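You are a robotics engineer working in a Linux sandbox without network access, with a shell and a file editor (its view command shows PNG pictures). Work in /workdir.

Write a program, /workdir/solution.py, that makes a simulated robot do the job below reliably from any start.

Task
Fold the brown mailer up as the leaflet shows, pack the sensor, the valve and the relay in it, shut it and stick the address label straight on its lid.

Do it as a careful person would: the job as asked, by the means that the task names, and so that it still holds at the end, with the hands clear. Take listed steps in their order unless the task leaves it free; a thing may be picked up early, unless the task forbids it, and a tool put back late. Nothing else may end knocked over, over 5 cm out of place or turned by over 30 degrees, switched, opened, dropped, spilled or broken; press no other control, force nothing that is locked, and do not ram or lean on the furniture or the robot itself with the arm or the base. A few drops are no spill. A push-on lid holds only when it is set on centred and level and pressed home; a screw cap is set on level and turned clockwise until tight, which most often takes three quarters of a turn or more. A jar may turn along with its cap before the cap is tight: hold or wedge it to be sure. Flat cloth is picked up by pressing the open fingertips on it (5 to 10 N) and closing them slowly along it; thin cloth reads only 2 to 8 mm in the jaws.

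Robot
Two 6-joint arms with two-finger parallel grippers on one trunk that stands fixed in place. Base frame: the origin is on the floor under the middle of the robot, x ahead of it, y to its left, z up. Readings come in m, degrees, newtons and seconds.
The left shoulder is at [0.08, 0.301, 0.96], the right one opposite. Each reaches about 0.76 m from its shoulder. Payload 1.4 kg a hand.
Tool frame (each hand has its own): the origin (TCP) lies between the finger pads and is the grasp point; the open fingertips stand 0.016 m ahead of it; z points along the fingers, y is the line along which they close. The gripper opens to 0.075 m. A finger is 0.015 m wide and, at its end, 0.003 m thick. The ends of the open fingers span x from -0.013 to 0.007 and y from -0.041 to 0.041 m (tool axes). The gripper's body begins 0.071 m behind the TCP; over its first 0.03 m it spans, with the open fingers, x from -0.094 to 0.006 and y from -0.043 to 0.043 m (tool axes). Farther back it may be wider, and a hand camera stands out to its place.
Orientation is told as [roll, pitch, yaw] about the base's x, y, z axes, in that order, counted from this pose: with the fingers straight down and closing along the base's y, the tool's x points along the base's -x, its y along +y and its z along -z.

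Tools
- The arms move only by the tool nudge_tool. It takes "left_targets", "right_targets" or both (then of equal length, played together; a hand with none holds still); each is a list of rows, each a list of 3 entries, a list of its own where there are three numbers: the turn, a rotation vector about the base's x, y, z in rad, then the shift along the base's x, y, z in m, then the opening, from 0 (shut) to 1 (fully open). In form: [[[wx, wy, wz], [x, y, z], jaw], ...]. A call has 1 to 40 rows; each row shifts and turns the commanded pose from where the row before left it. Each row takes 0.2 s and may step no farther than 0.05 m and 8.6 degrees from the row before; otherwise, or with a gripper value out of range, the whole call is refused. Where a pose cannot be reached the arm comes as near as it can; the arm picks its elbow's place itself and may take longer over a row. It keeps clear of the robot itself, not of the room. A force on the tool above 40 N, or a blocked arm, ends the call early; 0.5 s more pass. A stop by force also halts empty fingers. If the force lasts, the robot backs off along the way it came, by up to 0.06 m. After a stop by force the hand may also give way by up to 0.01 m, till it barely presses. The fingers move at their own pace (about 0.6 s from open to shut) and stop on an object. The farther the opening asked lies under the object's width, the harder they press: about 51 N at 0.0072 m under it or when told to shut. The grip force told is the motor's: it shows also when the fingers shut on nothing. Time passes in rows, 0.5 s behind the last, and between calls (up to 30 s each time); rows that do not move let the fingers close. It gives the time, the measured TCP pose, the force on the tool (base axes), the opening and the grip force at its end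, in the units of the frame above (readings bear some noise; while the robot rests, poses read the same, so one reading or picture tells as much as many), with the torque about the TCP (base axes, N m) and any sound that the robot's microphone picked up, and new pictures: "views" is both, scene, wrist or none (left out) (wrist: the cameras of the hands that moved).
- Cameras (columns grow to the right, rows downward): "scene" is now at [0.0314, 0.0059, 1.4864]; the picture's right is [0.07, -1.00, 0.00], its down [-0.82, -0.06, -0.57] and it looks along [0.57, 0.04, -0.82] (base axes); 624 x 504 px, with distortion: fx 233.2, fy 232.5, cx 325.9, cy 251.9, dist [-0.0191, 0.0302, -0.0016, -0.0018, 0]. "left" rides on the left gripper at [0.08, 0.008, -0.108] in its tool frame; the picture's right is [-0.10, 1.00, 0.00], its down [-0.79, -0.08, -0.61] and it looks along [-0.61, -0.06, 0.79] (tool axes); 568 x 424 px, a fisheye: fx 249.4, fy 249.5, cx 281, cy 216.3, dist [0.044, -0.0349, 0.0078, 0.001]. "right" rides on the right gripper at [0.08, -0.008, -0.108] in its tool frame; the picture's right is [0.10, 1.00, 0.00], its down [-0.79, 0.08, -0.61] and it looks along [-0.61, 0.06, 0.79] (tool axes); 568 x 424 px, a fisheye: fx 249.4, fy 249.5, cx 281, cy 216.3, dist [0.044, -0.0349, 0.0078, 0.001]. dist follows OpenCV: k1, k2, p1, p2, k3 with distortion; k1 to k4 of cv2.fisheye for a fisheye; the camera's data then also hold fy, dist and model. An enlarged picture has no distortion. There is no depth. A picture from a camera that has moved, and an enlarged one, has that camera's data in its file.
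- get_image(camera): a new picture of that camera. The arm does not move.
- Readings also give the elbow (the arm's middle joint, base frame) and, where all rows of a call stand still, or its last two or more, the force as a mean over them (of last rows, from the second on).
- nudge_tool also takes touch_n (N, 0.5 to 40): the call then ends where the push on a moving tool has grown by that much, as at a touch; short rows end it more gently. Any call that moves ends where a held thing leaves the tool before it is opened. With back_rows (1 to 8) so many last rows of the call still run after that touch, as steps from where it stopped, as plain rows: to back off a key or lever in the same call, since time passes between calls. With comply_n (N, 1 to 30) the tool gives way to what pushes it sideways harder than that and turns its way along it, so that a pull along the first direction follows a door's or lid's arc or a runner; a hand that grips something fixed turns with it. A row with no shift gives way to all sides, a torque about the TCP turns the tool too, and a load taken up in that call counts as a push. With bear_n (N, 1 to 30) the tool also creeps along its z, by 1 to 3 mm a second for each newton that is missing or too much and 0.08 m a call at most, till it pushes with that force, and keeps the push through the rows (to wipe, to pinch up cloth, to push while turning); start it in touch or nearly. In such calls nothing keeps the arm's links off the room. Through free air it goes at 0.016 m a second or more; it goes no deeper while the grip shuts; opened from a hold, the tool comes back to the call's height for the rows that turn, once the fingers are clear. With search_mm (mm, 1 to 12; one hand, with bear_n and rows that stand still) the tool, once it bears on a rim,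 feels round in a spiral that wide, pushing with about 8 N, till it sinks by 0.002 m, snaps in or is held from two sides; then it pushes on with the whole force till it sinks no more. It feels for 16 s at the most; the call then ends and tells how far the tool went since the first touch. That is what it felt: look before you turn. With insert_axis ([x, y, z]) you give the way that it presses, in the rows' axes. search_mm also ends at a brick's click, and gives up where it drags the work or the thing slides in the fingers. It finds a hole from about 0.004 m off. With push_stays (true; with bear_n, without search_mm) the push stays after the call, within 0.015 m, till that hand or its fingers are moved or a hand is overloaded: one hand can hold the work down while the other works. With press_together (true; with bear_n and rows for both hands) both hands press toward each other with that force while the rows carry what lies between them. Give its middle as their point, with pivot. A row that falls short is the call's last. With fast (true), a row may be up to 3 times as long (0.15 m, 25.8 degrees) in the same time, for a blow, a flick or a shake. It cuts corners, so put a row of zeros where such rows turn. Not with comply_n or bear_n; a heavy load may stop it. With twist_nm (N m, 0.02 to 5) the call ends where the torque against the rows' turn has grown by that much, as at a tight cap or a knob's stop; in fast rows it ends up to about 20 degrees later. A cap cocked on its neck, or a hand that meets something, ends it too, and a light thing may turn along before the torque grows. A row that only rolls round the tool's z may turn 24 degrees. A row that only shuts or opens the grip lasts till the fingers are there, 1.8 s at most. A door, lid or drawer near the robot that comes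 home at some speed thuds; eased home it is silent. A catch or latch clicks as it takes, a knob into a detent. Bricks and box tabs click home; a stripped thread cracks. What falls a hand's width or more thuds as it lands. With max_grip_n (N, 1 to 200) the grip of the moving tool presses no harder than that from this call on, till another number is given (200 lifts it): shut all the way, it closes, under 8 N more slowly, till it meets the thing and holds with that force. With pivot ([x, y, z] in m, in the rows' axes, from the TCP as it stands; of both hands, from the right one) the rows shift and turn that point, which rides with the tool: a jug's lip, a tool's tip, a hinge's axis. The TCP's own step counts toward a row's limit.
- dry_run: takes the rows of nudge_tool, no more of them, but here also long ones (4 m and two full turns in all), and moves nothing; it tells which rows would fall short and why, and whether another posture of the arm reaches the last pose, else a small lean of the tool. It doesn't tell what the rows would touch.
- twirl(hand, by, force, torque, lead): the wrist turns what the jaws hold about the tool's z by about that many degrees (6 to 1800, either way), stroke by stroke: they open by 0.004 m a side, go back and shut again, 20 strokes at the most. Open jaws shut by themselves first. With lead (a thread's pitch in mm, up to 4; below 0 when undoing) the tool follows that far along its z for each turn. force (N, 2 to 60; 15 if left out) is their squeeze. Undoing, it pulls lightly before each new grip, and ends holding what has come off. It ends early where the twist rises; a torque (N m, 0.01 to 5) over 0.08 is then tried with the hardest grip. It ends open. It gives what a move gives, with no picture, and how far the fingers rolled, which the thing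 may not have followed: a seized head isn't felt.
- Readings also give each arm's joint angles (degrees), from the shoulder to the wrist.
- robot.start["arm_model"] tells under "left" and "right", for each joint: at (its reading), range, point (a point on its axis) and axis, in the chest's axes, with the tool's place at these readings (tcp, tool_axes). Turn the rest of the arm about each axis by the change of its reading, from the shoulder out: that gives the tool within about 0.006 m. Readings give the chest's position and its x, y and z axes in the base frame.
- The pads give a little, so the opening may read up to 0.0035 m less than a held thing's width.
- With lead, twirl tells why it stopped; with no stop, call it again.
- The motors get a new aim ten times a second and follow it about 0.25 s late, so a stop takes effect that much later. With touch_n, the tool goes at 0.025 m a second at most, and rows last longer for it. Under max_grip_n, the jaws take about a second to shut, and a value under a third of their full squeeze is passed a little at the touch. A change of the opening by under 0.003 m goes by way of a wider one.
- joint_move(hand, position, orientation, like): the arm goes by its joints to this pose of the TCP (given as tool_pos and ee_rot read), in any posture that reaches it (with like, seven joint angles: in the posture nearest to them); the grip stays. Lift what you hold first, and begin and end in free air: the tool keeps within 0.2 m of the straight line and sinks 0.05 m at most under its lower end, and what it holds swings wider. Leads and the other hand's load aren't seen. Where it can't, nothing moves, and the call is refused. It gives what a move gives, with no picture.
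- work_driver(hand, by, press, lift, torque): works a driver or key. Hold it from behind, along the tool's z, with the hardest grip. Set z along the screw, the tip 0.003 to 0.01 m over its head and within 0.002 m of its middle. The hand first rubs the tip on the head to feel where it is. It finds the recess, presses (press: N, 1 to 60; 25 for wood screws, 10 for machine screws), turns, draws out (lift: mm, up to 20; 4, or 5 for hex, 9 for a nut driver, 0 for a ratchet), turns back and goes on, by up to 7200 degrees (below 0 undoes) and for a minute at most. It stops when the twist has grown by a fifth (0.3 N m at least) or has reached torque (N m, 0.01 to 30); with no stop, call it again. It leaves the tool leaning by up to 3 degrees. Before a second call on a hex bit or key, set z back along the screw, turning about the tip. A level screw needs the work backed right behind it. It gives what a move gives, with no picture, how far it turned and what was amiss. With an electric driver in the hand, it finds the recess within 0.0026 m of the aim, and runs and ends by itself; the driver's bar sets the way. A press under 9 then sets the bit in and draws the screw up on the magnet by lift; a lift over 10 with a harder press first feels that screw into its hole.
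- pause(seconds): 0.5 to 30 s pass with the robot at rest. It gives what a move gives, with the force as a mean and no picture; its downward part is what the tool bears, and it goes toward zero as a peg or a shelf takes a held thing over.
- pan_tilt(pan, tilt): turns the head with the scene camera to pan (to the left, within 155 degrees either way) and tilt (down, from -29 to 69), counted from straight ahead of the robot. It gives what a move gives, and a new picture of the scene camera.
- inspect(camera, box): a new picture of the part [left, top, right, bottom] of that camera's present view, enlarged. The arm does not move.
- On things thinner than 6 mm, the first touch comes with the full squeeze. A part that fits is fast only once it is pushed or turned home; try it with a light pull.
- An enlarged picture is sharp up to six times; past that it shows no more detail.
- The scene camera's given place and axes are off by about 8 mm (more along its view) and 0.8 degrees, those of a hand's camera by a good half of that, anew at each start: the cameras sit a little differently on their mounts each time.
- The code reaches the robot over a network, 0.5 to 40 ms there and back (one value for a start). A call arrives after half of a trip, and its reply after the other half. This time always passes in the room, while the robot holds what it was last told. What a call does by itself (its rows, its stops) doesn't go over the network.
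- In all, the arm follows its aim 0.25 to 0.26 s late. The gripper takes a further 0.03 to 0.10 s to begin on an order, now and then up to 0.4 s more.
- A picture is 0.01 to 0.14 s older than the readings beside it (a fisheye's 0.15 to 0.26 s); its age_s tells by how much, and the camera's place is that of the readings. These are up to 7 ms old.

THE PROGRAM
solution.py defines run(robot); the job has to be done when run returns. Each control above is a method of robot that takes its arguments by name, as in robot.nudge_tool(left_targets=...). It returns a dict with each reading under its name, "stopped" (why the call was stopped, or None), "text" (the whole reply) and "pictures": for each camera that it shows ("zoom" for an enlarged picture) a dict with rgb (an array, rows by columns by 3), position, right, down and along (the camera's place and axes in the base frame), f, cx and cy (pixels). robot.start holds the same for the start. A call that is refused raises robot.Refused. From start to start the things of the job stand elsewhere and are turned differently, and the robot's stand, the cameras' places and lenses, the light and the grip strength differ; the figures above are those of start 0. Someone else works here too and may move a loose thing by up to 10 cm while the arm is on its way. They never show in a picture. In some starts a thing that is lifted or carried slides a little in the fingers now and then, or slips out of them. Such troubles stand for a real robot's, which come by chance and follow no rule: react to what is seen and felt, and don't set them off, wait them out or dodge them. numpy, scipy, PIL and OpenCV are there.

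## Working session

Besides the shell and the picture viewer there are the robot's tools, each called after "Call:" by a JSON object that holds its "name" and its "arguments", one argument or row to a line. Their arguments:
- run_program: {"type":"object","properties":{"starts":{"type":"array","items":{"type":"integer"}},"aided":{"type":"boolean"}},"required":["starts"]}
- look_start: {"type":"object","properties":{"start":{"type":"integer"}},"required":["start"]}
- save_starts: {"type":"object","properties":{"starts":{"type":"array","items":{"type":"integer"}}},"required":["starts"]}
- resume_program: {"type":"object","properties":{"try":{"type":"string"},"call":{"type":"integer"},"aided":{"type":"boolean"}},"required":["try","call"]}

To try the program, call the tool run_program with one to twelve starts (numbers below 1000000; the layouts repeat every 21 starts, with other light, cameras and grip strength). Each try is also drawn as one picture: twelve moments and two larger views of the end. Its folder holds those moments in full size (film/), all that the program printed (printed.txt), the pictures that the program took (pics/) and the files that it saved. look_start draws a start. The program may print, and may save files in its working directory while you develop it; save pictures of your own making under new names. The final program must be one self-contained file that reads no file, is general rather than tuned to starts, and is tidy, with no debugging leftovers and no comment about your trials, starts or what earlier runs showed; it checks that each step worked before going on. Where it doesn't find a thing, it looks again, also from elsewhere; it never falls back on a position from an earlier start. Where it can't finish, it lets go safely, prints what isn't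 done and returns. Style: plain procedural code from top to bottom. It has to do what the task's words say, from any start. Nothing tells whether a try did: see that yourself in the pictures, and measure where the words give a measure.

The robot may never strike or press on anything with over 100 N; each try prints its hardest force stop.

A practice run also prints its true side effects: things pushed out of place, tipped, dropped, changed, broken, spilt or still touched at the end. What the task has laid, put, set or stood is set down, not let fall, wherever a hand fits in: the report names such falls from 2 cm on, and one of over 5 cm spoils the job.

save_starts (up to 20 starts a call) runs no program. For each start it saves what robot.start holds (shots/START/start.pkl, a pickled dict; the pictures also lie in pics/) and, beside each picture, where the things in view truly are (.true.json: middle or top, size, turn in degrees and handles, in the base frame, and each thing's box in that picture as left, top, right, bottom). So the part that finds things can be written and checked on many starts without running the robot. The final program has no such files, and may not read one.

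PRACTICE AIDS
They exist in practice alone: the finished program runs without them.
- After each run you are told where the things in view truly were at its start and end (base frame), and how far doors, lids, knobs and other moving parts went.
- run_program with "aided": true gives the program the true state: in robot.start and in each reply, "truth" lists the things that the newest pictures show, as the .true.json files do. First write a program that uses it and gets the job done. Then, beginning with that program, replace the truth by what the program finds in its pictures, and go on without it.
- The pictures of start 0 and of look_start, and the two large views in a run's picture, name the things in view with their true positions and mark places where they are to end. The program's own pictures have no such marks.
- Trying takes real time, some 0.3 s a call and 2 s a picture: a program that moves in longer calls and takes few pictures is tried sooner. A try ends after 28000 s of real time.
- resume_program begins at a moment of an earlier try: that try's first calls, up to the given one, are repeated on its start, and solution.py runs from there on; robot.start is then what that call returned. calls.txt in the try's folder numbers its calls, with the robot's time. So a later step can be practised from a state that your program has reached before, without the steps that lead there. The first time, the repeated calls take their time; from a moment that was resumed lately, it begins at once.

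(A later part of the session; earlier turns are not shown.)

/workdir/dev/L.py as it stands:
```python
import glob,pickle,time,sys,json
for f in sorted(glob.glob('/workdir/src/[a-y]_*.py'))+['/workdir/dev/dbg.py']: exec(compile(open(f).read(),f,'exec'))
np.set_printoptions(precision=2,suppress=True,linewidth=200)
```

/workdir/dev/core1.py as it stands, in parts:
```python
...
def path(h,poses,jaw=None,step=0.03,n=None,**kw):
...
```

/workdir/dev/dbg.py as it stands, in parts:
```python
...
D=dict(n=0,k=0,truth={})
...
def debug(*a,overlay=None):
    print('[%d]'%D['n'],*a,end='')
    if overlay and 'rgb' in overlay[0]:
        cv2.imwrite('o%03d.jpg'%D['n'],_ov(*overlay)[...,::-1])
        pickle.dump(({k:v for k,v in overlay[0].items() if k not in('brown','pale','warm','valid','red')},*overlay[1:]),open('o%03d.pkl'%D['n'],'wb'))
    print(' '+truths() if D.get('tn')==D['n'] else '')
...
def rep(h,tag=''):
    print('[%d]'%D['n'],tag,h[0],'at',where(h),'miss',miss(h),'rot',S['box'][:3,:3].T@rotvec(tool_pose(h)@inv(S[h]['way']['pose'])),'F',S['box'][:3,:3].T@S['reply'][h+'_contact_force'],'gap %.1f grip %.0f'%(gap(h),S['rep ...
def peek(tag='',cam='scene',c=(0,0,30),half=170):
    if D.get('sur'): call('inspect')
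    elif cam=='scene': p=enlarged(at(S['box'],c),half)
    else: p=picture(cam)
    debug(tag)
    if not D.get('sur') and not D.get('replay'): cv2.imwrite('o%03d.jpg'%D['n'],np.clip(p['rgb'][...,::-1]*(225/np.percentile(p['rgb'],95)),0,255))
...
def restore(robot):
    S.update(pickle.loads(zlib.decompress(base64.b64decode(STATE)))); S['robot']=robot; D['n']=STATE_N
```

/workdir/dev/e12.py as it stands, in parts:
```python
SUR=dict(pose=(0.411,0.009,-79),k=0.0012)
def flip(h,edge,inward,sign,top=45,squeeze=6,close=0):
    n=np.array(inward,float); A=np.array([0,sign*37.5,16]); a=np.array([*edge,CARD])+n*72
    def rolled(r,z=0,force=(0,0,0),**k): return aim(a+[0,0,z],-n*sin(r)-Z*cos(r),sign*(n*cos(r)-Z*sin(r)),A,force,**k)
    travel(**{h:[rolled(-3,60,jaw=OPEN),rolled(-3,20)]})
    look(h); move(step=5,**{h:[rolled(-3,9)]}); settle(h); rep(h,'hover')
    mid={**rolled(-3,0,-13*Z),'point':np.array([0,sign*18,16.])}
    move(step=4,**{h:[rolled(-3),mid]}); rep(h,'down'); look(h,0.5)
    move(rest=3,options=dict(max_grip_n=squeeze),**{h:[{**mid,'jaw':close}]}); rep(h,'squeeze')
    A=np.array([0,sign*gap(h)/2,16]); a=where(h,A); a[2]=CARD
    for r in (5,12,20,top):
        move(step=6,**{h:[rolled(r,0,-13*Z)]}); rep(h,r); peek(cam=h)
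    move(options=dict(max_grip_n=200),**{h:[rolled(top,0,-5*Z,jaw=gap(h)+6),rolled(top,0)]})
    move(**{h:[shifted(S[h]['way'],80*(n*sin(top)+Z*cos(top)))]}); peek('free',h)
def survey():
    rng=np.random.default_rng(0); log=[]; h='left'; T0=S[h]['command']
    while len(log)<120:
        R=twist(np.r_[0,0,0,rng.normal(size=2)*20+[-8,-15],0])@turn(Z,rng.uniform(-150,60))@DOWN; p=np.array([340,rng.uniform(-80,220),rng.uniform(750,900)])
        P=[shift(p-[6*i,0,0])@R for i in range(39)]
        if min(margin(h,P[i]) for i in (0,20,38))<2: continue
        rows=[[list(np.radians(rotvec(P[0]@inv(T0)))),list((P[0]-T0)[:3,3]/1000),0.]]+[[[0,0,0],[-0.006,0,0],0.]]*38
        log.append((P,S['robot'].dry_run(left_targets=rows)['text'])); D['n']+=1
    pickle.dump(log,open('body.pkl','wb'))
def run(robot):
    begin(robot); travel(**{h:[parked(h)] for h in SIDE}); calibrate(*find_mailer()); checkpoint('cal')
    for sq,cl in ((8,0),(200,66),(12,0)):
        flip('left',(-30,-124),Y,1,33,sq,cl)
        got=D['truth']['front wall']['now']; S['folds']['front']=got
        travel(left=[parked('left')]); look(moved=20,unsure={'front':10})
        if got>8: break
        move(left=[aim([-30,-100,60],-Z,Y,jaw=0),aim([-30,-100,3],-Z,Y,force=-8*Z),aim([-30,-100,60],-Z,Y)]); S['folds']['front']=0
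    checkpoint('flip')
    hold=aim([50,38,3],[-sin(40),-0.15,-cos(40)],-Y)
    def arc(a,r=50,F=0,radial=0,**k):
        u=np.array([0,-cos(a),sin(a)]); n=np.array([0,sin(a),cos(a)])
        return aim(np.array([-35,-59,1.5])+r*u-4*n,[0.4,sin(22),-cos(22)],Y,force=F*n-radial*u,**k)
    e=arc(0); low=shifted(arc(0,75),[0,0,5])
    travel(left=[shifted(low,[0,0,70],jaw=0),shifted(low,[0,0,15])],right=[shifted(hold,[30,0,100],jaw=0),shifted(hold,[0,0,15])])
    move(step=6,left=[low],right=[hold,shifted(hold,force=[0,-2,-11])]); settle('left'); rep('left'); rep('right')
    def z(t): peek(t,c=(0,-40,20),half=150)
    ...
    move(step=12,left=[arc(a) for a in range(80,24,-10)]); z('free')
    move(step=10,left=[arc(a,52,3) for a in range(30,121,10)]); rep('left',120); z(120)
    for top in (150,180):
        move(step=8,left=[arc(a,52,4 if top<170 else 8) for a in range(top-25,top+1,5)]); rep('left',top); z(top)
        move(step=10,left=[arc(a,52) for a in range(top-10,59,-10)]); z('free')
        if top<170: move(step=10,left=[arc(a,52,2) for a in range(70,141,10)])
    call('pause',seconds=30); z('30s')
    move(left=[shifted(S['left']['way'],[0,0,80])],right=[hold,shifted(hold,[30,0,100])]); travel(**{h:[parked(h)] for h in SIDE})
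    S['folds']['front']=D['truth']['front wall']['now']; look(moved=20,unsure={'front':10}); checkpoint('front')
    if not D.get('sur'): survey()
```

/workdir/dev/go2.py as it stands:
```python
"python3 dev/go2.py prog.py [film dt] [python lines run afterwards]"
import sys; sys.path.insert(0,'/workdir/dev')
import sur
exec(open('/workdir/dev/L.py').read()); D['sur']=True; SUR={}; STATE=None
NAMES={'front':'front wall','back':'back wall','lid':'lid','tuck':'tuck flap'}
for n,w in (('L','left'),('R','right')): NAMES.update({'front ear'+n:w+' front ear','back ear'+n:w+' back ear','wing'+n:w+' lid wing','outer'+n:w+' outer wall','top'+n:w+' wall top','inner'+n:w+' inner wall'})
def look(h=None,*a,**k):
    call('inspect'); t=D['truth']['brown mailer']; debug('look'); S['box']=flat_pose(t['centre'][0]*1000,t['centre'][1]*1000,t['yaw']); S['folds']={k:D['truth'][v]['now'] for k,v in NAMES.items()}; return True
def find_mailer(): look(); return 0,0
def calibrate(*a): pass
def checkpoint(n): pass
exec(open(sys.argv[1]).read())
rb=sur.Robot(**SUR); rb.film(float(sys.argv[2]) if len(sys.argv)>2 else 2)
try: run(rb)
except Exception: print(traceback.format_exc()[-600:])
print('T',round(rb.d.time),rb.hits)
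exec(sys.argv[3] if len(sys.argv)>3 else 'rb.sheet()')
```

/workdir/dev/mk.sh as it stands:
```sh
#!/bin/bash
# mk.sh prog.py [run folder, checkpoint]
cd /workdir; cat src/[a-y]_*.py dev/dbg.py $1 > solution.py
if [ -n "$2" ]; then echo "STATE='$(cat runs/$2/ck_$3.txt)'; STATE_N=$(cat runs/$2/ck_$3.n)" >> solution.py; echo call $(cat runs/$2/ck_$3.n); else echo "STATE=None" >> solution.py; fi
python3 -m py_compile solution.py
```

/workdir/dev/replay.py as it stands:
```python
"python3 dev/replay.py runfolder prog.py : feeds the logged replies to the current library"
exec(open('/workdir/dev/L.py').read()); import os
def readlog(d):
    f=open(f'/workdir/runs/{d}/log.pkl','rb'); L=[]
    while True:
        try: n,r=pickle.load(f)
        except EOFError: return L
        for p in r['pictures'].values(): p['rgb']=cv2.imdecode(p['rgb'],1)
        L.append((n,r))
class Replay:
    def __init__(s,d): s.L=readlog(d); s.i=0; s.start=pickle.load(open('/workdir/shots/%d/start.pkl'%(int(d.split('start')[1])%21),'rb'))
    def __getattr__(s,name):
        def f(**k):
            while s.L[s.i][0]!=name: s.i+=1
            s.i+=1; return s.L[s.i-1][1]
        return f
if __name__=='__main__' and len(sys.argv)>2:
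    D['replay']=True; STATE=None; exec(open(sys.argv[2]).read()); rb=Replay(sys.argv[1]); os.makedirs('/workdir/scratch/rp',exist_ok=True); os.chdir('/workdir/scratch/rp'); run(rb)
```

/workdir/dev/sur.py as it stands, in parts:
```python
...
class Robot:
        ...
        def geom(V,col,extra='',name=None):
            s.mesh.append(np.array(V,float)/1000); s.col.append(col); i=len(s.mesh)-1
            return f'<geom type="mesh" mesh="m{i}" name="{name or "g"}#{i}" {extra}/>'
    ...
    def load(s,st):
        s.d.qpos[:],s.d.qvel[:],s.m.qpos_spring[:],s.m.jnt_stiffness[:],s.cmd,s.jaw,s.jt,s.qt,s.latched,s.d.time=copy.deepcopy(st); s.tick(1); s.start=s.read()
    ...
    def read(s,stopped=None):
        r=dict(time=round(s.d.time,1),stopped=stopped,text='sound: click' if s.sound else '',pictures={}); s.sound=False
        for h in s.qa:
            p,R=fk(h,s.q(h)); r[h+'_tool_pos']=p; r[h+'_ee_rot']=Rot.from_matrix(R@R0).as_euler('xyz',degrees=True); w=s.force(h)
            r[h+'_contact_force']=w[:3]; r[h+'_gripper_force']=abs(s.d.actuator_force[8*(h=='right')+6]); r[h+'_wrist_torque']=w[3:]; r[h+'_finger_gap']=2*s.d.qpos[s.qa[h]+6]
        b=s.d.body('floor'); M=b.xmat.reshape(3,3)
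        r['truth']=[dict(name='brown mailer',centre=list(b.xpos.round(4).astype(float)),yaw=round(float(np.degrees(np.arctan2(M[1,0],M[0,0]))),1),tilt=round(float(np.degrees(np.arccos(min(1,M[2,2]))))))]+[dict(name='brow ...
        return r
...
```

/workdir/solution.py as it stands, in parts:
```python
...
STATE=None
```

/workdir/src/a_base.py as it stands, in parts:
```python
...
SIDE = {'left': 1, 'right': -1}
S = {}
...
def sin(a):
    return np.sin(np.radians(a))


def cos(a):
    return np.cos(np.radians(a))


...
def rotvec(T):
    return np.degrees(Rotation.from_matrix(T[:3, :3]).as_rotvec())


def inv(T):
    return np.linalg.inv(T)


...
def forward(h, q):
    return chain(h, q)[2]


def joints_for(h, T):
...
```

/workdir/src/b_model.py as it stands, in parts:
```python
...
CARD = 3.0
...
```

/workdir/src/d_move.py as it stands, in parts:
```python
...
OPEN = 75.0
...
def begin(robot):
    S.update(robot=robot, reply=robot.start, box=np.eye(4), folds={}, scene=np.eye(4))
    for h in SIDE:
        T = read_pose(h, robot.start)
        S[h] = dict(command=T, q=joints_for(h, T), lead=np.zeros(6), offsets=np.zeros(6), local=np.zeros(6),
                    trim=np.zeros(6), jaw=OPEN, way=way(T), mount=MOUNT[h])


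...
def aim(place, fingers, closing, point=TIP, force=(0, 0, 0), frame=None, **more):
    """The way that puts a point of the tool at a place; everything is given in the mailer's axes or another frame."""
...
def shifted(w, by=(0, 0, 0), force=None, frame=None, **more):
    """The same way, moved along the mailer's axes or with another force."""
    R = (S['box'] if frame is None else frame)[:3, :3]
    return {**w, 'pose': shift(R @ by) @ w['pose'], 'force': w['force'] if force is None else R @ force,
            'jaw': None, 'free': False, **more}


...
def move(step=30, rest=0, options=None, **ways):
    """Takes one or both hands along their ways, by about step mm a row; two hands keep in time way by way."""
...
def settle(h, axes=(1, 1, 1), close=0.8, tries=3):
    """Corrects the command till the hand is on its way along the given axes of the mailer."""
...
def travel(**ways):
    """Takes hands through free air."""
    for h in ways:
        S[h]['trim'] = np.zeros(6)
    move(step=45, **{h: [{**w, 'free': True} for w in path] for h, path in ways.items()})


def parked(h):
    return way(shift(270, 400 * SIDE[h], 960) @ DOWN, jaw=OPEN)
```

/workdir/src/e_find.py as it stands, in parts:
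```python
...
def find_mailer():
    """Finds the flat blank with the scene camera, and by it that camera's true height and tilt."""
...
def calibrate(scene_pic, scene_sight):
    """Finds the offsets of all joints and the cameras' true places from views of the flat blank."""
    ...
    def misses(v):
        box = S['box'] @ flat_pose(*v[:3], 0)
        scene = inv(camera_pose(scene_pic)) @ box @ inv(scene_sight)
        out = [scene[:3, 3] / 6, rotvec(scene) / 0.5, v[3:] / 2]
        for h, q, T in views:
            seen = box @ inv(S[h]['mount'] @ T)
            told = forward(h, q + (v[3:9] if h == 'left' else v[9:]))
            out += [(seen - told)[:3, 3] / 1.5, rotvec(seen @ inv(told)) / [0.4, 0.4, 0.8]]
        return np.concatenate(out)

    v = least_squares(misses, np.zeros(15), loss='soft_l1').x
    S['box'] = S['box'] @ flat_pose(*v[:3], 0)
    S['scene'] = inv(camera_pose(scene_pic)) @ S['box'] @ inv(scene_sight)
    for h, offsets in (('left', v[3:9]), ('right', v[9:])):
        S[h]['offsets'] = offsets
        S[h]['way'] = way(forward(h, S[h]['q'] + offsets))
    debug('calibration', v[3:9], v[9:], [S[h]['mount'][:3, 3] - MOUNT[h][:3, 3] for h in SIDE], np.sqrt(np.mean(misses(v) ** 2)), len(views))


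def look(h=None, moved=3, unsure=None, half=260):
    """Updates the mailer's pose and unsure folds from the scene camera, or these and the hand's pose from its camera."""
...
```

```bash
cd /workdir && sed -i 's/0,255))$/0,255).astype("u1"))/' dev/dbg.py && python3 - <<'E'
import cv2,numpy as np
I=[]
for n in (39,43,69,73,76,79,99,103):
    im=cv2.imread(f'runs/026_start1/o{n:03d}.jpg')[150:240,185:265]; im=cv2.resize(im,None,fx=4,fy=4,interpolation=cv2.INTER_CUBIC); cv2.putText(im,str(n),(3,14),0,0.5,(0,0,255),2); I.append(im)
cv2.imwrite('scratch/m.png',np.vstack([np.hstack(I[:4]),np.hstack(I[4:])]))
E
cat > scratch/t.py <<'E'
exec(open('/workdir/dev/replay.py').read().split("if __name__")[0])
D['replay']=True; rb=Replay('026_start1'); begin(rb); 
src=open('/workdir/src/e_find.py').read().replace("    debug('calibration'","    print(misses(v)[:6],'\\n',misses(v)[18:].reshape(-1,6))\n    debug('calibration'"); exec(src)
travel(**{h:[parked(h)] for h in SIDE}); calibrate(*find_mailer())
E
python3 scratch/t.py
```

```text
[ 1.56  0.11  1.68 -0.85  0.74  1.81] 
 [[-3.81 -5.75  0.12  0.37 -0.54 -0.37]
 [-4.12 -5.35  0.01 -1.96 -0.63 -0.11]
 [-3.67 -4.29 -1.09  1.91  0.97 -0.27]
 [-3.8  -5.75  0.36 -0.43 -0.85 -0.4 ]
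 [-4.09 -4.82 -0.17 -0.23  0.21 -0.67]
 [-3.74 -5.27  0.46  0.3  -1.14 -0.82]
 [-3.78 -6.01 -0.43 -0.11  1.77 -0.66]
 [-4.13 -4.85  0.05 -0.27 -0.52 -0.74]]
[29] calibration [ 2.09 -0.42  0.13 -3.07  3.71  0.9 ] [-0.41 -0.68  1.08 -1.7   2.05  1.  ] [array([-1.51,  3.72, -3.26]), array([ 6.07,  0.73, -3.62])] 2.412124424594678 8 |  box[-8. -7.  1.] y1 t0
```

View /workdir/scratch/m.png

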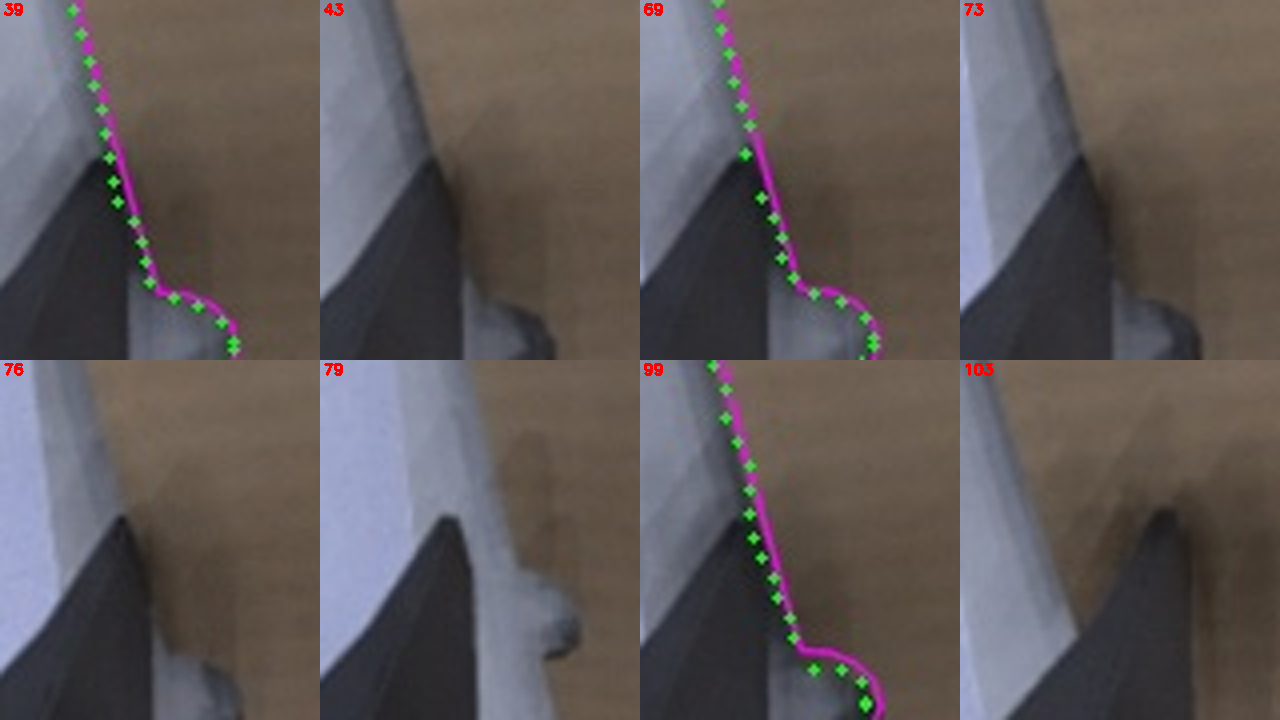

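```bash
cd /workdir && python3 - <<'E'
s=open('src/e_find.py').read()
s=s.replace("""            out += [(seen - told)[:3, 3] / 1.5, rotvec(seen @ inv(told)) / [0.4, 0.4, 0.8]]""","""            out += [(seen - told)[:3, 3] / 1.5, rotvec(seen @ inv(told)) / [0.4, 0.4, 0.8], (seen - forward(h, q))[:3, 3] / 10]""")
s=s.replace("""    v = least_squares(misses, np.zeros(15), loss='soft_l1').x
""","""    fit = least_squares(misses, np.zeros(15), loss='soft_l1')
    v = fit.x
""").replace("np.sqrt(np.mean(misses(v) ** 2))","round(np.sqrt(np.mean(fit.fun ** 2)), 2)")
open('src/e_find.py','w').write(s)
s=open('dev/e12.py').read()
a=s.index('def flip'); b=s.index('def survey')
s=s[:a]+'''def flip(h,edge,inward,sign,top,press,jaws,rest=0):
    n=np.array(inward,float); A=np.array([0,sign*37.5,16]); a=np.array([*edge,CARD])+n*(73-65*(1-cos(rest)))
    def rolled(r,z=0,force=(0,0,0),**k): return aim(a+[0,0,z],-n*sin(r)-Z*cos(r),sign*(n*cos(r)-Z*sin(r)),A,force,**k)
    travel(**{h:[rolled(-3,60,jaw=OPEN),rolled(-3,25)]})
    look(h); move(step=5,**{h:[rolled(-3,9+rest)]}); settle(h); rep(h,'hover')
    mid={**rolled(-3,0,-press*Z),'point':np.array([0,sign*24,16.])}
    move(step=4,rest=1,**{h:[rolled(-3),mid,{**mid,'jaw':jaws[0]}]}); rep(h,'squeeze')
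    A=np.array([0,sign*32,16]); a=a-n*4.5
    move(step=12,**{h:[rolled(r,0,-press*Z,jaw=j) for r,j in zip((3,15,top),jaws[1:])]}); rep(h,top); peek(cam=h)
    move(**{h:[rolled(top,0,-5*Z,jaw=OPEN),rolled(top,0),shifted(rolled(top),15*Z),shifted(rolled(top),80*(n*sin(top)+Z*cos(top)))]})
'''+s[b:]
a=s.index("    begin(robot); travel"); b=s.index("    checkpoint('flip')")
s=s[:a]+'''    if STATE: restore(robot)
    else: begin(robot); travel(**{h:[parked(h)] for h in SIDE}); calibrate(*find_mailer()); checkpoint('cal')
    for press,jaws in ((16,(66,62,62,58)),(16,(66,62,58,54)),(19,(64,60,56,52)),(16,(66,62,62,58))):
        flip('left',(-30,-124),Y,1,33,press,jaws,S['folds'].get('front',0))
        travel(left=[parked('left')]); look(moved=20,unsure={'front':10})
        if S['folds']['front']>9: break
    else: return
'''+s[b:]
s=s.replace("S['folds']['front']=D['truth']['front wall']['now']; look(moved=20,unsure={'front':10})","S['folds']['front']=80; look(moved=20,unsure={'front':20,'front earL':20,'front earR':20})")
s=s.replace("    if not D.get('sur'): survey()\n","").replace("    for press,jaws in","    if not D.get('sur'): survey()\n    for press,jaws in")
open('dev/e12.py','w').write(s)
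E
python3 dev/go2.py dev/e12.py 3.5 "pass" | cut -c1-150 | head -8; dev/mk.sh dev/e12.py 026_start1 cal
```

```text
[2] look |  box[411.   9. 742.] y-79 t0
[4] look |  box[0. 0. 2.] y-0 t0
[5] hover l at [-30.07 -51.02  11.99] miss [-0.07 -0.02 -0.01] rot [ 0.    0.02 -0.03] F [0.32 1.14 4.25] gap 75.0 grip 0
[6] squeeze l at [-29.82 -67.71   2.33] miss [ 0.18 -3.23  0.04] rot [-0.76  0.05 -0.66] F [ 0.74  1.11 20.92] gap 66.9 grip 6
[7] 33 l at [-30.05 -61.86   3.79] miss [-0.05 -6.36  0.79] rot [-1.22  0.18  0.07] F [-0.29 -2.12 19.35] gap 58.8 grip 6
[8]  | front=36 box[ 0. -1.  1.] y-0 t0
[11] look | front=12 box[-0. -0.  2.] y-0 t0
[16]  l at [ -35.96 -134.25    2.76] miss [-0.96 -0.25  0.26] rot [0.06 0.19 0.04] F [-3.73 -4.13  9.72] gap -2.4 grip 33
call 29
```

Call:
{"name": "resume_program", "arguments": {
  "try": "026_start1",
  "call": 29,
  "aided": true
}}

```text
start 1: the program crashed; ended at 105 s after 157 calls; force stops 1, the hardest at 40 N; side effects: parcel front is still touched; picture: runs/027_start1/film.png
truly, at the start (base frame, m): brown mailer middle [0.411, 0.009, 0.741], turned -79.0 degrees; sensor middle [0.532, 0.277, 0.748], turned 169.0 degrees; brown mailer inside top [0.415, 0.01, 0.743], turned -79.0 degrees; valve middle [0.412, 0.402, 0.749], turned -170.0 degrees; relay middle [0.496, 0.401, 0.75], turned -95.0 degrees; address label middle [0.513, -0.358, 0.815], turned -112.0 degrees; brown mailer left inner wall middle [0.375, 0.203, 0.741], turned to 0.0 degrees (shut 90.0, open 0.0); brown mailer left wall top middle [0.381, 0.168, 0.741], turned to 0.0 degrees (shut 90.0, open 0.0); brown mailer left outer wall middle [0.388, 0.133, 0.741], turned to -0.0 degrees (shut 90.0, open 0.0); brown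 mailer left front ear middle [0.301, 0.107, 0.741], turned to -0.0 degrees (shut 90.0, open 0.0); brown mailer left back ear middle [0.478, 0.14, 0.741], turned to 0.0 degrees (shut 90.0, open 0.0); label feeder middle [0.548, -0.372, 0.777], turned -112.0 degrees; brown mailer left lid wing middle [0.57, 0.147, 0.741], turned to 0.0 degrees (shut 90.0, open 0.0); brown mailer front wall middle [0.321, -0.008, 0.741], turned to 0.0 degrees (shut 90.0, open 0.0); brown mailer right inner wall middle [0.447, -0.185, 0.741], turned to 0.0 degrees (shut 90.0, open 0.0); brown mailer back wall middle [0.501, 0.026, 0.741], turned to -0.0 degrees (shut 90.0, open 0.0)
truly, at the end (base frame, m): brown mailer middle [0.451, 0.004, 0.742], turned -78.0 degrees; sensor middle [0.532, 0.277, 0.748], turned 169.0 degrees; brown mailer inside top [0.455, 0.005, 0.743], turned -78.0 degrees; valve middle [0.412, 0.402, 0.749], turned -170.0 degrees; relay middle [0.496, 0.401, 0.75], turned -95.0 degrees; address label middle [0.513, -0.358, 0.815], turned -112.0 degrees; brown mailer front wall middle [0.362, -0.014, 0.742], turned to 0.4 degrees (shut 90.0, open 0.0); brown mailer left front ear middle [0.34, 0.1, 0.742], turned to 0.4 degrees (shut 90.0, open 0.0); brown mailer left outer wall middle [0.426, 0.128, 0.742], turned to 0.0 degrees (shut 90.0, open 0.0); brown mailer right front ear middle [0.387, -0.128, 0.742], turned to 0.5 degrees (shut 90.0, open 0.0); brown mailer left wall top middle [0.419, 0.163, 0.742], turned to 0.0 degrees (shut 90.0, open 0.0); brown mailer back wall middle [0.541, 0.023, 0.742], turned to -0.1 degrees (shut 90.0, open 0.0); brown mailer right outer wall middle [0.477, -0.119, 0.742], turned to 0.1 degrees (shut 90.0, open 0.0); brown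 mailer left inner wall middle [0.411, 0.197, 0.742], turned to 0.0 degrees (shut 90.0, open 0.0); brown mailer left back ear middle [0.516, 0.136, 0.742], turned to 0.0 degrees (shut 90.0, open 0.0); brown mailer right wall top middle [0.484, -0.154, 0.742], turned to -0.0 degrees (shut 90.0, open 0.0)
truly, parts that move: brown mailer left inner wall turns from 90 (shut) to 0 (open) degrees: 0 at the start, 0 to 0 on the way, 0 at the end; brown mailer left wall top turns from 90 (shut) to 0 (open) degrees: 0 at the start, 0 to 0 on the way, 0 at the end; brown mailer left outer wall turns from 90 (shut) to 0 (open) degrees: -0 at the start, -0 to 0.3 on the way, 0 at the end; brown mailer left front ear turns from 90 (shut) to 0 (open) degrees: -0 at the start, -0 to 0.4 on the way, 0.4 at the end; brown mailer left back ear turns from 90 (shut) to 0 (open) degrees: 0 at the start, 0 to 0 on the way, 0 at the end; brown mailer left lid wing turns from 90 (shut) to 0 (open) degrees: 0 at the start, 0 to 0 on the way, 0 at the end; brown mailer front wall turns from 90 (shut) to 0 (open) degrees: 0 at the start, -0.5 to 0.9 on the way, 0.4 at the end; brown mailer right inner wall turns from 90 (shut) to 0 (open) degrees: 0 at the start, 0 to 0 on the way, -0 at the end

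[157] squeeze l at [-26.3 -65.8   2.1] miss [ 3.7 -1.3 -0.2] rot [-0.5 -0.8 -0.4] F [ 1.1 -1.8 19.6] gap 67.4 grip 10
[158] 33 l at [-26.8 -55.3   1.3] miss [ 3.2  0.2 -1.7] rot [ 0.2 -0.2  0.5] F [-2.3 -3.6 16.5] gap 57.6 grip 0
[160]  |  box[-8. -2.  2.] y1 t0
[163] look None [ 4.1 15.9  0.3 -0.   0.   0.  -0.   0.  -0.  -0.6] 0.97 |  box[-4.  8.  2.] y1 t0
[166] look left [-0.1 -1.  -0.   0.2  0.  -0.5 -0.3 -0.2  0.1] 0.96 |  box[-8. -8.  2.] y1 t0
[170] hover l at [-27.9 -50.1  12. ] miss [2.1 0.9 0.7] rot [ 0.1 -0.4 -0.1] F [-1.1 -0.2  1.1] gap 74.3 grip 0
[171] squeeze l at [-27.4 -68.7   2.9] miss [ 2.6 -4.2  0.6] rot [-1.3 -0.6 -0.8] F [-1.1  1.5 21.1] gap 66.2 grip 0
[172] 33 l at [-40.1 -67.6  -8.3] miss [-10.1 -12.1 -11.3] rot [-1.9  3.7  0.6] F [-5.7 -6.2 18.4] gap 53.0 grip 0
[174]  |  box[-8. -6.  2.] y1 t0
[177] look None [10.6 25.5  0.8 -0.   0.   0.  -0.  -0.  -0.   0.1] 0.98 |  box[ 1. 18.  2.] y2 t0
[180] look left [ 0.1 -0.8 -0.1  0.2  0.1 -0.7 -0.3 -0.1  0.1] 0.95 |  box[-10.  -7.   2.] y1 t0
[184] hover l at [-28.6 -50.1  12.1] miss [1.4 0.9 0.6] rot [ 0.1 -0.3  0.2] F [-2.3 -0.9  0.1] gap 75.1 grip 0
[185] squeeze l at [-26.3 -69.3   2. ] miss [ 3.7 -4.8 -0.3] rot [-2.1 -1.2 -1. ] F [ 0.6  2.6 23.5] gap 63.6 grip 0
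  ! 186 ['stops so far: 1, the hardest at 40 N', 'stopped in row 6 (left hand): the force on the tool passed its limit at 40 N (the readings are from after the stop); the commanded pose is now the measured one']
Traceback (most recent call last):
  File "solution.py", line 787, in run
    flip('left',(-30,-124),Y,1,33,press,jaws,S['folds'].get('front',0))
    ~~~~^^^^^^^^^^^^^^^^^^^^^^^^^^^^^^^^^^^^^^^^^^^^^^^^^^^^^^^^^^^^^^^
  File "solution.py", line 771, in flip
    move(step=12,**{h:[rolled(r,0,-press*Z,jaw=j) for r,j in zip((3,15,top),jaws[1:])]}); rep(h,top); peek(cam=h)
    ~~~~^^^^^^^^^^^^^^^^^^^^^^^^^^^^^^^^^^^^^^^^^^^^^^^^^^^^^^^^^^^^^^^^^^^^^^^^^^^^^^^^
  File "solution.py", line 502, in move
    raise Failed('a move ended short: %s' % (reply['stopped'] or reply['text'].split('out of reach')[1][:160]))
<run_path>.Failed: a move ended short: stopped in row 6 (left hand): the force on the tool passed its limit at 40 N (the readings are from after the stop); the commanded pose is now the measured one
```

```bash
cd /workdir && cat > dev/body.py <<'E'
import sys,re; sys.path.insert(0,'/workdir/dev')
import sur,mujoco; exec(open('/workdir/dev/L.py').read())
L=pickle.load(open('runs/027_start1/body.pkl','rb')); rb=sur.Robot(); m,d=rb.m,rb.d
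gl=[g for g in range(m.ngeom) if m.geom_contype[g]==2]
def pts(T):
    d.qpos[rb.qa['left']:rb.qa['left']+8]=np.r_[np.radians(joints_for('left',T)-rb.off),0,0]; mujoco.mj_kinematics(m,d)
    return {m.geom(g).name.split('#')[0][5:]+str(g):1000*(rb.hull[m.geom_dataid[g]].points@d.geom_xmat[g].reshape(3,3).T+d.geom_xpos[g]) for g in gl if 'upper' not in m.geom(g).name}
hit=[];free=[]
for P,t in L:
    f=re.findall(r'row (\d+): ([^;]*);',t); i=min([int(x[0]) for x in f]+[40])-1
    if f and 'body' in [x[1] for x in f if int(x[0])==i+1][0] and i>0: hit.append(pts(P[i])); free.append(pts(P[i-1]))
    elif i>0: free.append(pts(P[i-1]))
print(len(hit),len(free))
F=np.vstack([p for f in free for k,p in f.items() if not k.startswith(('tip','finger'))])
for z in range(740,1100,40): print(z,[int(F[(abs(F[:,2]-z-20)<20)&(abs(F[:,1]-y-20)<20),0].min(initial=999)) for y in range(-160,320,40)])
F=np.vstack([p for f in free for k,p in f.items() if k.startswith(('tip','finger'))])
print('fingers'); 
for z in range(740,940,40): print(z,[int(F[(abs(F[:,2]-z-20)<20)&(abs(F[:,1]-y-20)<20),0].min(initial=999)) for y in range(-160,320,40)])
for f in hit[:14]:
    k=min(f,key=lambda k:np.hypot(*f[k][:,:2].T).min()); print(k,f[k][np.hypot(*f[k][:,:2].T).argmin()].round(0),end='; ')
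E
python3 dev/body.py
```

```text
113 119
740 [999, 999, 999, 999, 999, 174, 228, 214, 999, 999, 999, 999]
780 [999, 176, 999, 200, 157, 160, 154, 173, 249, 178, 159, 999]
820 [170, 166, 159, 154, 128, 156, 148, 149, 157, 166, 163, 999]
860 [173, 162, 110, 133, 44, 40, 45, 96, 109, 88, 166, 111]
900 [115, 72, 92, 34, 38, -53, -30, 44, 51, 95, 110, 102]
940 [107, -26, 58, 26, -5, -35, 25, 52, 67, 110, 110, 155]
980 [10, -23, -19, -23, -10, 32, 0, 20, 26, 51, 95, 223]
1020 [87, 40, -24, -22, 30, -17, -6, -9, 4, 49, 106, 166]
1060 [84, -28, -26, -19, 30, -11, 0, -5, -1, 77, 127, 125]
fingers
740 [999, 999, 162, 162, 184, 169, 200, 199, 187, 216, 999, 999]
780 [262, 208, 167, 167, 176, 171, 171, 183, 173, 174, 247, 999]
820 [186, 173, 157, 156, 170, 174, 164, 164, 170, 170, 225, 999]
860 [181, 116, 137, 105, 100, 101, 100, 126, 135, 151, 215, 226]
900 [106, 89, 119, 102, 54, 75, 61, 105, 139, 126, 170, 186]
j43 [  72.  -51. 1102.]; cam9 [ 66. -68. 967.]; cam9 [150.  96. 861.]; cam9 [ 96. 141. 971.]; palm7 [160. 107. 879.]; cam9 [116. 117. 906.]; cam9 [ 89.  -3. 999.]; cam9 [147. -29. 873.]; wrist6 [123.  88. 921.]; cam9 [150.  -8. 909.]; palm7 [220. 110. 900.]; cam9 [184. 116. 943.]; palm7 [186. 134. 886.]; cam9 [116. 150. 991.]; 
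```

```bash
cd /workdir && ls && ls src dev runs | head -120 && cat src/a_base.py src/b_model.py
```

```text
__pycache__
dev
pics
runs
scratch
shots
solution.py
src
start0
dev:
L.py
body.py
cal1.py
cal2.py
core0.py
core1.py
core2.py
dbg.py
e1.py
e10.py
e11.py
e12.py
e2.py
e3.py
e4.py
e5.py
e6.py
e7.py
e8.py
e9.py
fit1.py
go.py
go2.py
guard.py
handview.py
kin.py
mk.sh
mont.py
o.py
rect.py
replay.py
sur.py
tops.py

runs:
002_start0
003_start1
004_start1
005_start1
006_start1
007_start1
008_start1
009_start1
010_start1
011_start0
011_start1
012_start1
013_start1
014_start1
015_start1
016_start1
017_start1
018_start1
019_start1
020_start1
021_start1
022_start1
023_start1
024_start0
024_start1
025_start1
026_start1
027_start1

src:
a_base.py
b_model.py
c_see.py
d_move.py
e_find.py
import numpy as np
import cv2
from scipy.optimize import least_squares
from scipy.spatial.transform import Rotation

# Lengths are in mm, angles in degrees, forces in N. A pose is a 4 x 4 matrix.

TABLE = 740.0
SIDE = {'left': 1, 'right': -1}
S = {}


# ---------------------------------------------------------------- geometry

def sin(a):
    return np.sin(np.radians(a))


def cos(a):
    return np.cos(np.radians(a))


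def unit(v):
    v = np.asarray(v, float)
    return v / (np.linalg.norm(v, axis=-1, keepdims=True) + 1e-12)


def shift(*p):
    T = np.eye(4)
    T[:3, 3] = np.ravel(p)
    return T


def turn(axis, angle, about=(0, 0, 0)):
    """The pose that turns by angle round the axis through a point."""
    T = np.eye(4)
    T[:3, :3] = cv2.Rodrigues(unit(axis) * np.radians(angle))[0]
    T[:3, 3] = about - T[:3, :3] @ about
    return T


def twist(v):
    """The pose made of a shift v[:3] and a rotation vector v[3:]."""
    return shift(v[:3]) @ turn(v[3:], np.linalg.norm(v[3:]))


def rotvec(T):
    return np.degrees(Rotation.from_matrix(T[:3, :3]).as_rotvec())


def inv(T):
    return np.linalg.inv(T)


def at(T, p):
    return np.asarray(p, float) @ T[:3, :3].T + T[:3, 3]


def flat_pose(x, y, yaw, z=TABLE):
    return shift(x, y, z) @ turn(Z, yaw)


def heading(T):
    return np.degrees(np.arctan2(T[1, 0], T[0, 0]))


def wrap(a, period=360):
    return (a + period / 2) % period - period / 2


X, Y, Z = np.eye(3)
DOWN = np.diag([-1.0, 1, -1, 1])


# ---------------------------------------------------------------- the arms' joints

def chain(h, q):
    """A point on each joint's axis, the axes, and the tool's pose."""
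    s = SIDE[h]
    base = shift(60, 300 * s, 960) @ turn(Z, -s * q[0])
    upper = base @ shift(20, 0, 0) @ turn(Y, q[1])
    fore = upper @ shift(0, 0, 264) @ turn(Y, q[2] - 90)
    wrist = fore @ shift(245, 0, 60) @ turn(Y, q[3] - 90)
    hand = wrist @ shift(0, 0, -74) @ turn(X, s * (q[4] - 90)) @ turn(Z, s * q[5]) @ DOWN
    points = np.array([T[:3, 3] for T in (base, upper, fore, wrist, hand, hand)])
    axes = np.array([-s * Z, base[:3, 1], base[:3, 1], base[:3, 1], s * wrist[:3, 0], -s * hand[:3, 2]])
    return points, axes, hand @ shift(44, 0, 166.3)


def forward(h, q):
    return chain(h, q)[2]


def joints_for(h, T):
    s = SIDE[h]
    w = at(T, [-44, 0, -166.3]) - [60, 300 * s, 960]
    yaw = np.degrees(np.arctan2(w[1], w[0]))
    pitch, roll, spin = Rotation.from_matrix((turn(Z, -yaw) @ T @ DOWN)[:3, :3]).as_euler('YXZ', degrees=True)
    v = np.array([np.hypot(w[0], w[1]) - 20 + 74 * sin(pitch), w[2] + 74 * cos(pitch)])
    fore = np.hypot(245, 60)
    bend = np.degrees(np.arccos(np.clip((v @ v - 264 ** 2 - fore ** 2) / (2 * 264 * fore), -1, 1)))
    q2 = np.degrees(np.arctan2(v[0], v[1]) - np.arctan2(fore * sin(bend), 264 + fore * cos(bend)))
    q3 = bend + np.degrees(np.arctan2(60, 245))
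    return np.array([-s * yaw, q2, q3, pitch + 180 - q2 - q3, s * roll + 90, s * spin])


def read_pose(h, reply):
    T = shift(1000 * np.array(reply[h + '_tool_pos']))
    T[:3, :3] = Rotation.from_euler('xyz', reply[h + '_ee_rot'], degrees=True).as_matrix()
    return T @ DOWN


# ---------------------------------------------------------------- the mailer
# Its own axes: the origin is under the middle of the floor, x runs along the front wall, y toward the lid.

CARD = 3.0


def mirrored(half):
    return half + [(-x, y) for x, y in half[::-1]]


def make_panels():
    """For each panel: its parent, a point of its crease, the crease's direction, and its outline in the flat blank."""
    notch = [(11 * cos(a), -124 + 11 * sin(a)) for a in (0, 25, 50, 75)]
    ear = [(90, 62.5), (141, 62.5), (144, 66), (144, 107), (120, 120.5), (90, 120.5)]
    wing = [(82.7, 126), (95, 128), (108, 136), (123, 153), (138, 176), (138, 214.5), (82.7, 233)]
    panels = {
        'floor': (None, (0, 0), X, mirrored([(93, -59), (93, 59)])),
        'front': ('floor', (0, -59), -X, mirrored([(90, -59), (90, -124)] + notch)),
        'back': ('floor', (0, 59), X, mirrored([(90, 59), (90, 124)])),
        'lid': ('back', (0, 124), X, mirrored([(82.7, 124), (82.7, 239)])),
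        'tuck': ('lid', (0, 239), X, mirrored([(77.5, 239), (77.5, 281), (72, 294), (60, 299)]))}
    for s, n in ((-1, 'L'), (1, 'R')):
        for name, parent, x, outline in (
                ('front ear', 'front', 90, [(x, -y) for x, y in ear]),
                ('back ear', 'back', 90, ear),
                ('wing', 'lid', 82.7, wing),
                ('outer', 'floor', 93, [(93, -59), (99, -60.5), (158.5, -60.5), (158.5, 60.5), (99, 60.5), (93, 59)]),
                ('top', 'outer' + n, 158.5, [(158.5, -56.5), (165, -56.5), (165, 56.5), (158.5, 56.5)]),
                ('inner', 'top' + n, 165, [(165, -56.5), (227.7, -53.7), (227.7, -43), (230.5, -43), (230.5, -20),
                                          (227.7, -20), (227.7, 20), (230.5, 20), (230.5, 43), (227.7, 43),
                                          (227.7, 53.7), (165, 56.5)])):
            panels[name + n] = (parent, (s * x, 0), -s * Y, [(s * x, y) for x, y in outline])
    return panels


PANELS = make_panels()


def panel_poses(folds):
    """Where the folds take each panel of the flat blank."""
    poses = {None: np.eye(4)}
    for name, (parent, point, axis, _) in PANELS.items():
        poses[name] = poses[parent] @ turn(axis, folds.get(name, 0), np.array([*point, CARD / 2]))
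    return poses


def make_rims():
    """Points along the outline of both faces of each panel, with the outline's direction."""
    rims = {}
    for name, (_, _, _, outline) in PANELS.items():
        corners = np.array(outline, float)
        points, ways = [], []
        for a, b in zip(corners, np.roll(corners, -1, 0)):
            n = int(np.linalg.norm(b - a) / 4) + 1
            points += [a + (b - a) * k / n for k in range(n)]
            ways += [unit(b - a) * (k > 0) for k in range(n)]
        rims[name] = (np.array([[(*p, z) for p in points] for z in (0, CARD)]), np.array([(*w, 0) for w in ways]))
    return rims


def make_lines():
    """The dark lines on the inner face (creases, cuts and slots): their panel, the folds that spoil them, and points."""
    lines = [('floor', ['front'], (-85, -59), (85, -59)), ('floor', ['back'], (-85, 59), (85, 59)),
             ('back', ['lid'], (-78, 124), (78, 124)), ('lid', ['tuck'], (-73, 239), (73, 239))]
    for s, n in ((-1, 'L'), (1, 'R')):
        lines.append(('lid', ['wing' + n], (82.7 * s, 132), (82.7 * s, 228)))
        for t, wall in ((-1, 'front'), (1, 'back')):
            lines += [('floor', ['outer' + n], (86.7 * s, 22 * t), (86.7 * s, 41 * t)),
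                      (wall, [wall + ' ear' + n], (90 * s, 67 * t), (90 * s, 117 * t)),
                      ('floor', [wall, wall + ' ear' + n, 'outer' + n], (100 * s, 61.5 * t), (138 * s, 61.5 * t))]
    return [(panel, spoil, np.linspace((*a, CARD), (*b, CARD), int(np.hypot(*np.subtract(a, b)) / 4)))
            for panel, spoil, a, b in lines]


def make_flat():
    """The flat blank as a picture of panel numbers, 1 mm a pixel, with its origin at (250, 150)."""
    flat = np.zeros((470, 500), np.float32)
    for i, (_, _, _, outline) in enumerate(PANELS.values()):
        cv2.fillPoly(flat, [np.round(np.add(outline, (250, 150))).astype(np.int32)], i + 1)
    return flat


RIMS, LINES, FLAT = make_rims(), make_lines(), make_flat()


def hidden(points, eye, poses):
    """Which points a panel hides from the eye; all in the mailer's axes."""
    covered = np.zeros(len(points), bool)
    for i, name in enumerate(PANELS):
        T = shift(0, 0, -CARD / 2) @ inv(poses[name])
        p, e = at(T, points), at(T, eye)
        crossing = p + (e - p) * (p[:, 2:] / (p[:, 2:] - e[2] + 1e-9))
        u, v = np.clip(crossing[:, :2] + (250, 150), 0, (499, 469)).round().astype(int).T
        covered |= (p[:, 2] * e[2] < 0) & (abs(p[:, 2]) > 2.5) & (FLAT[v, u] == i + 1)
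    return covered
```

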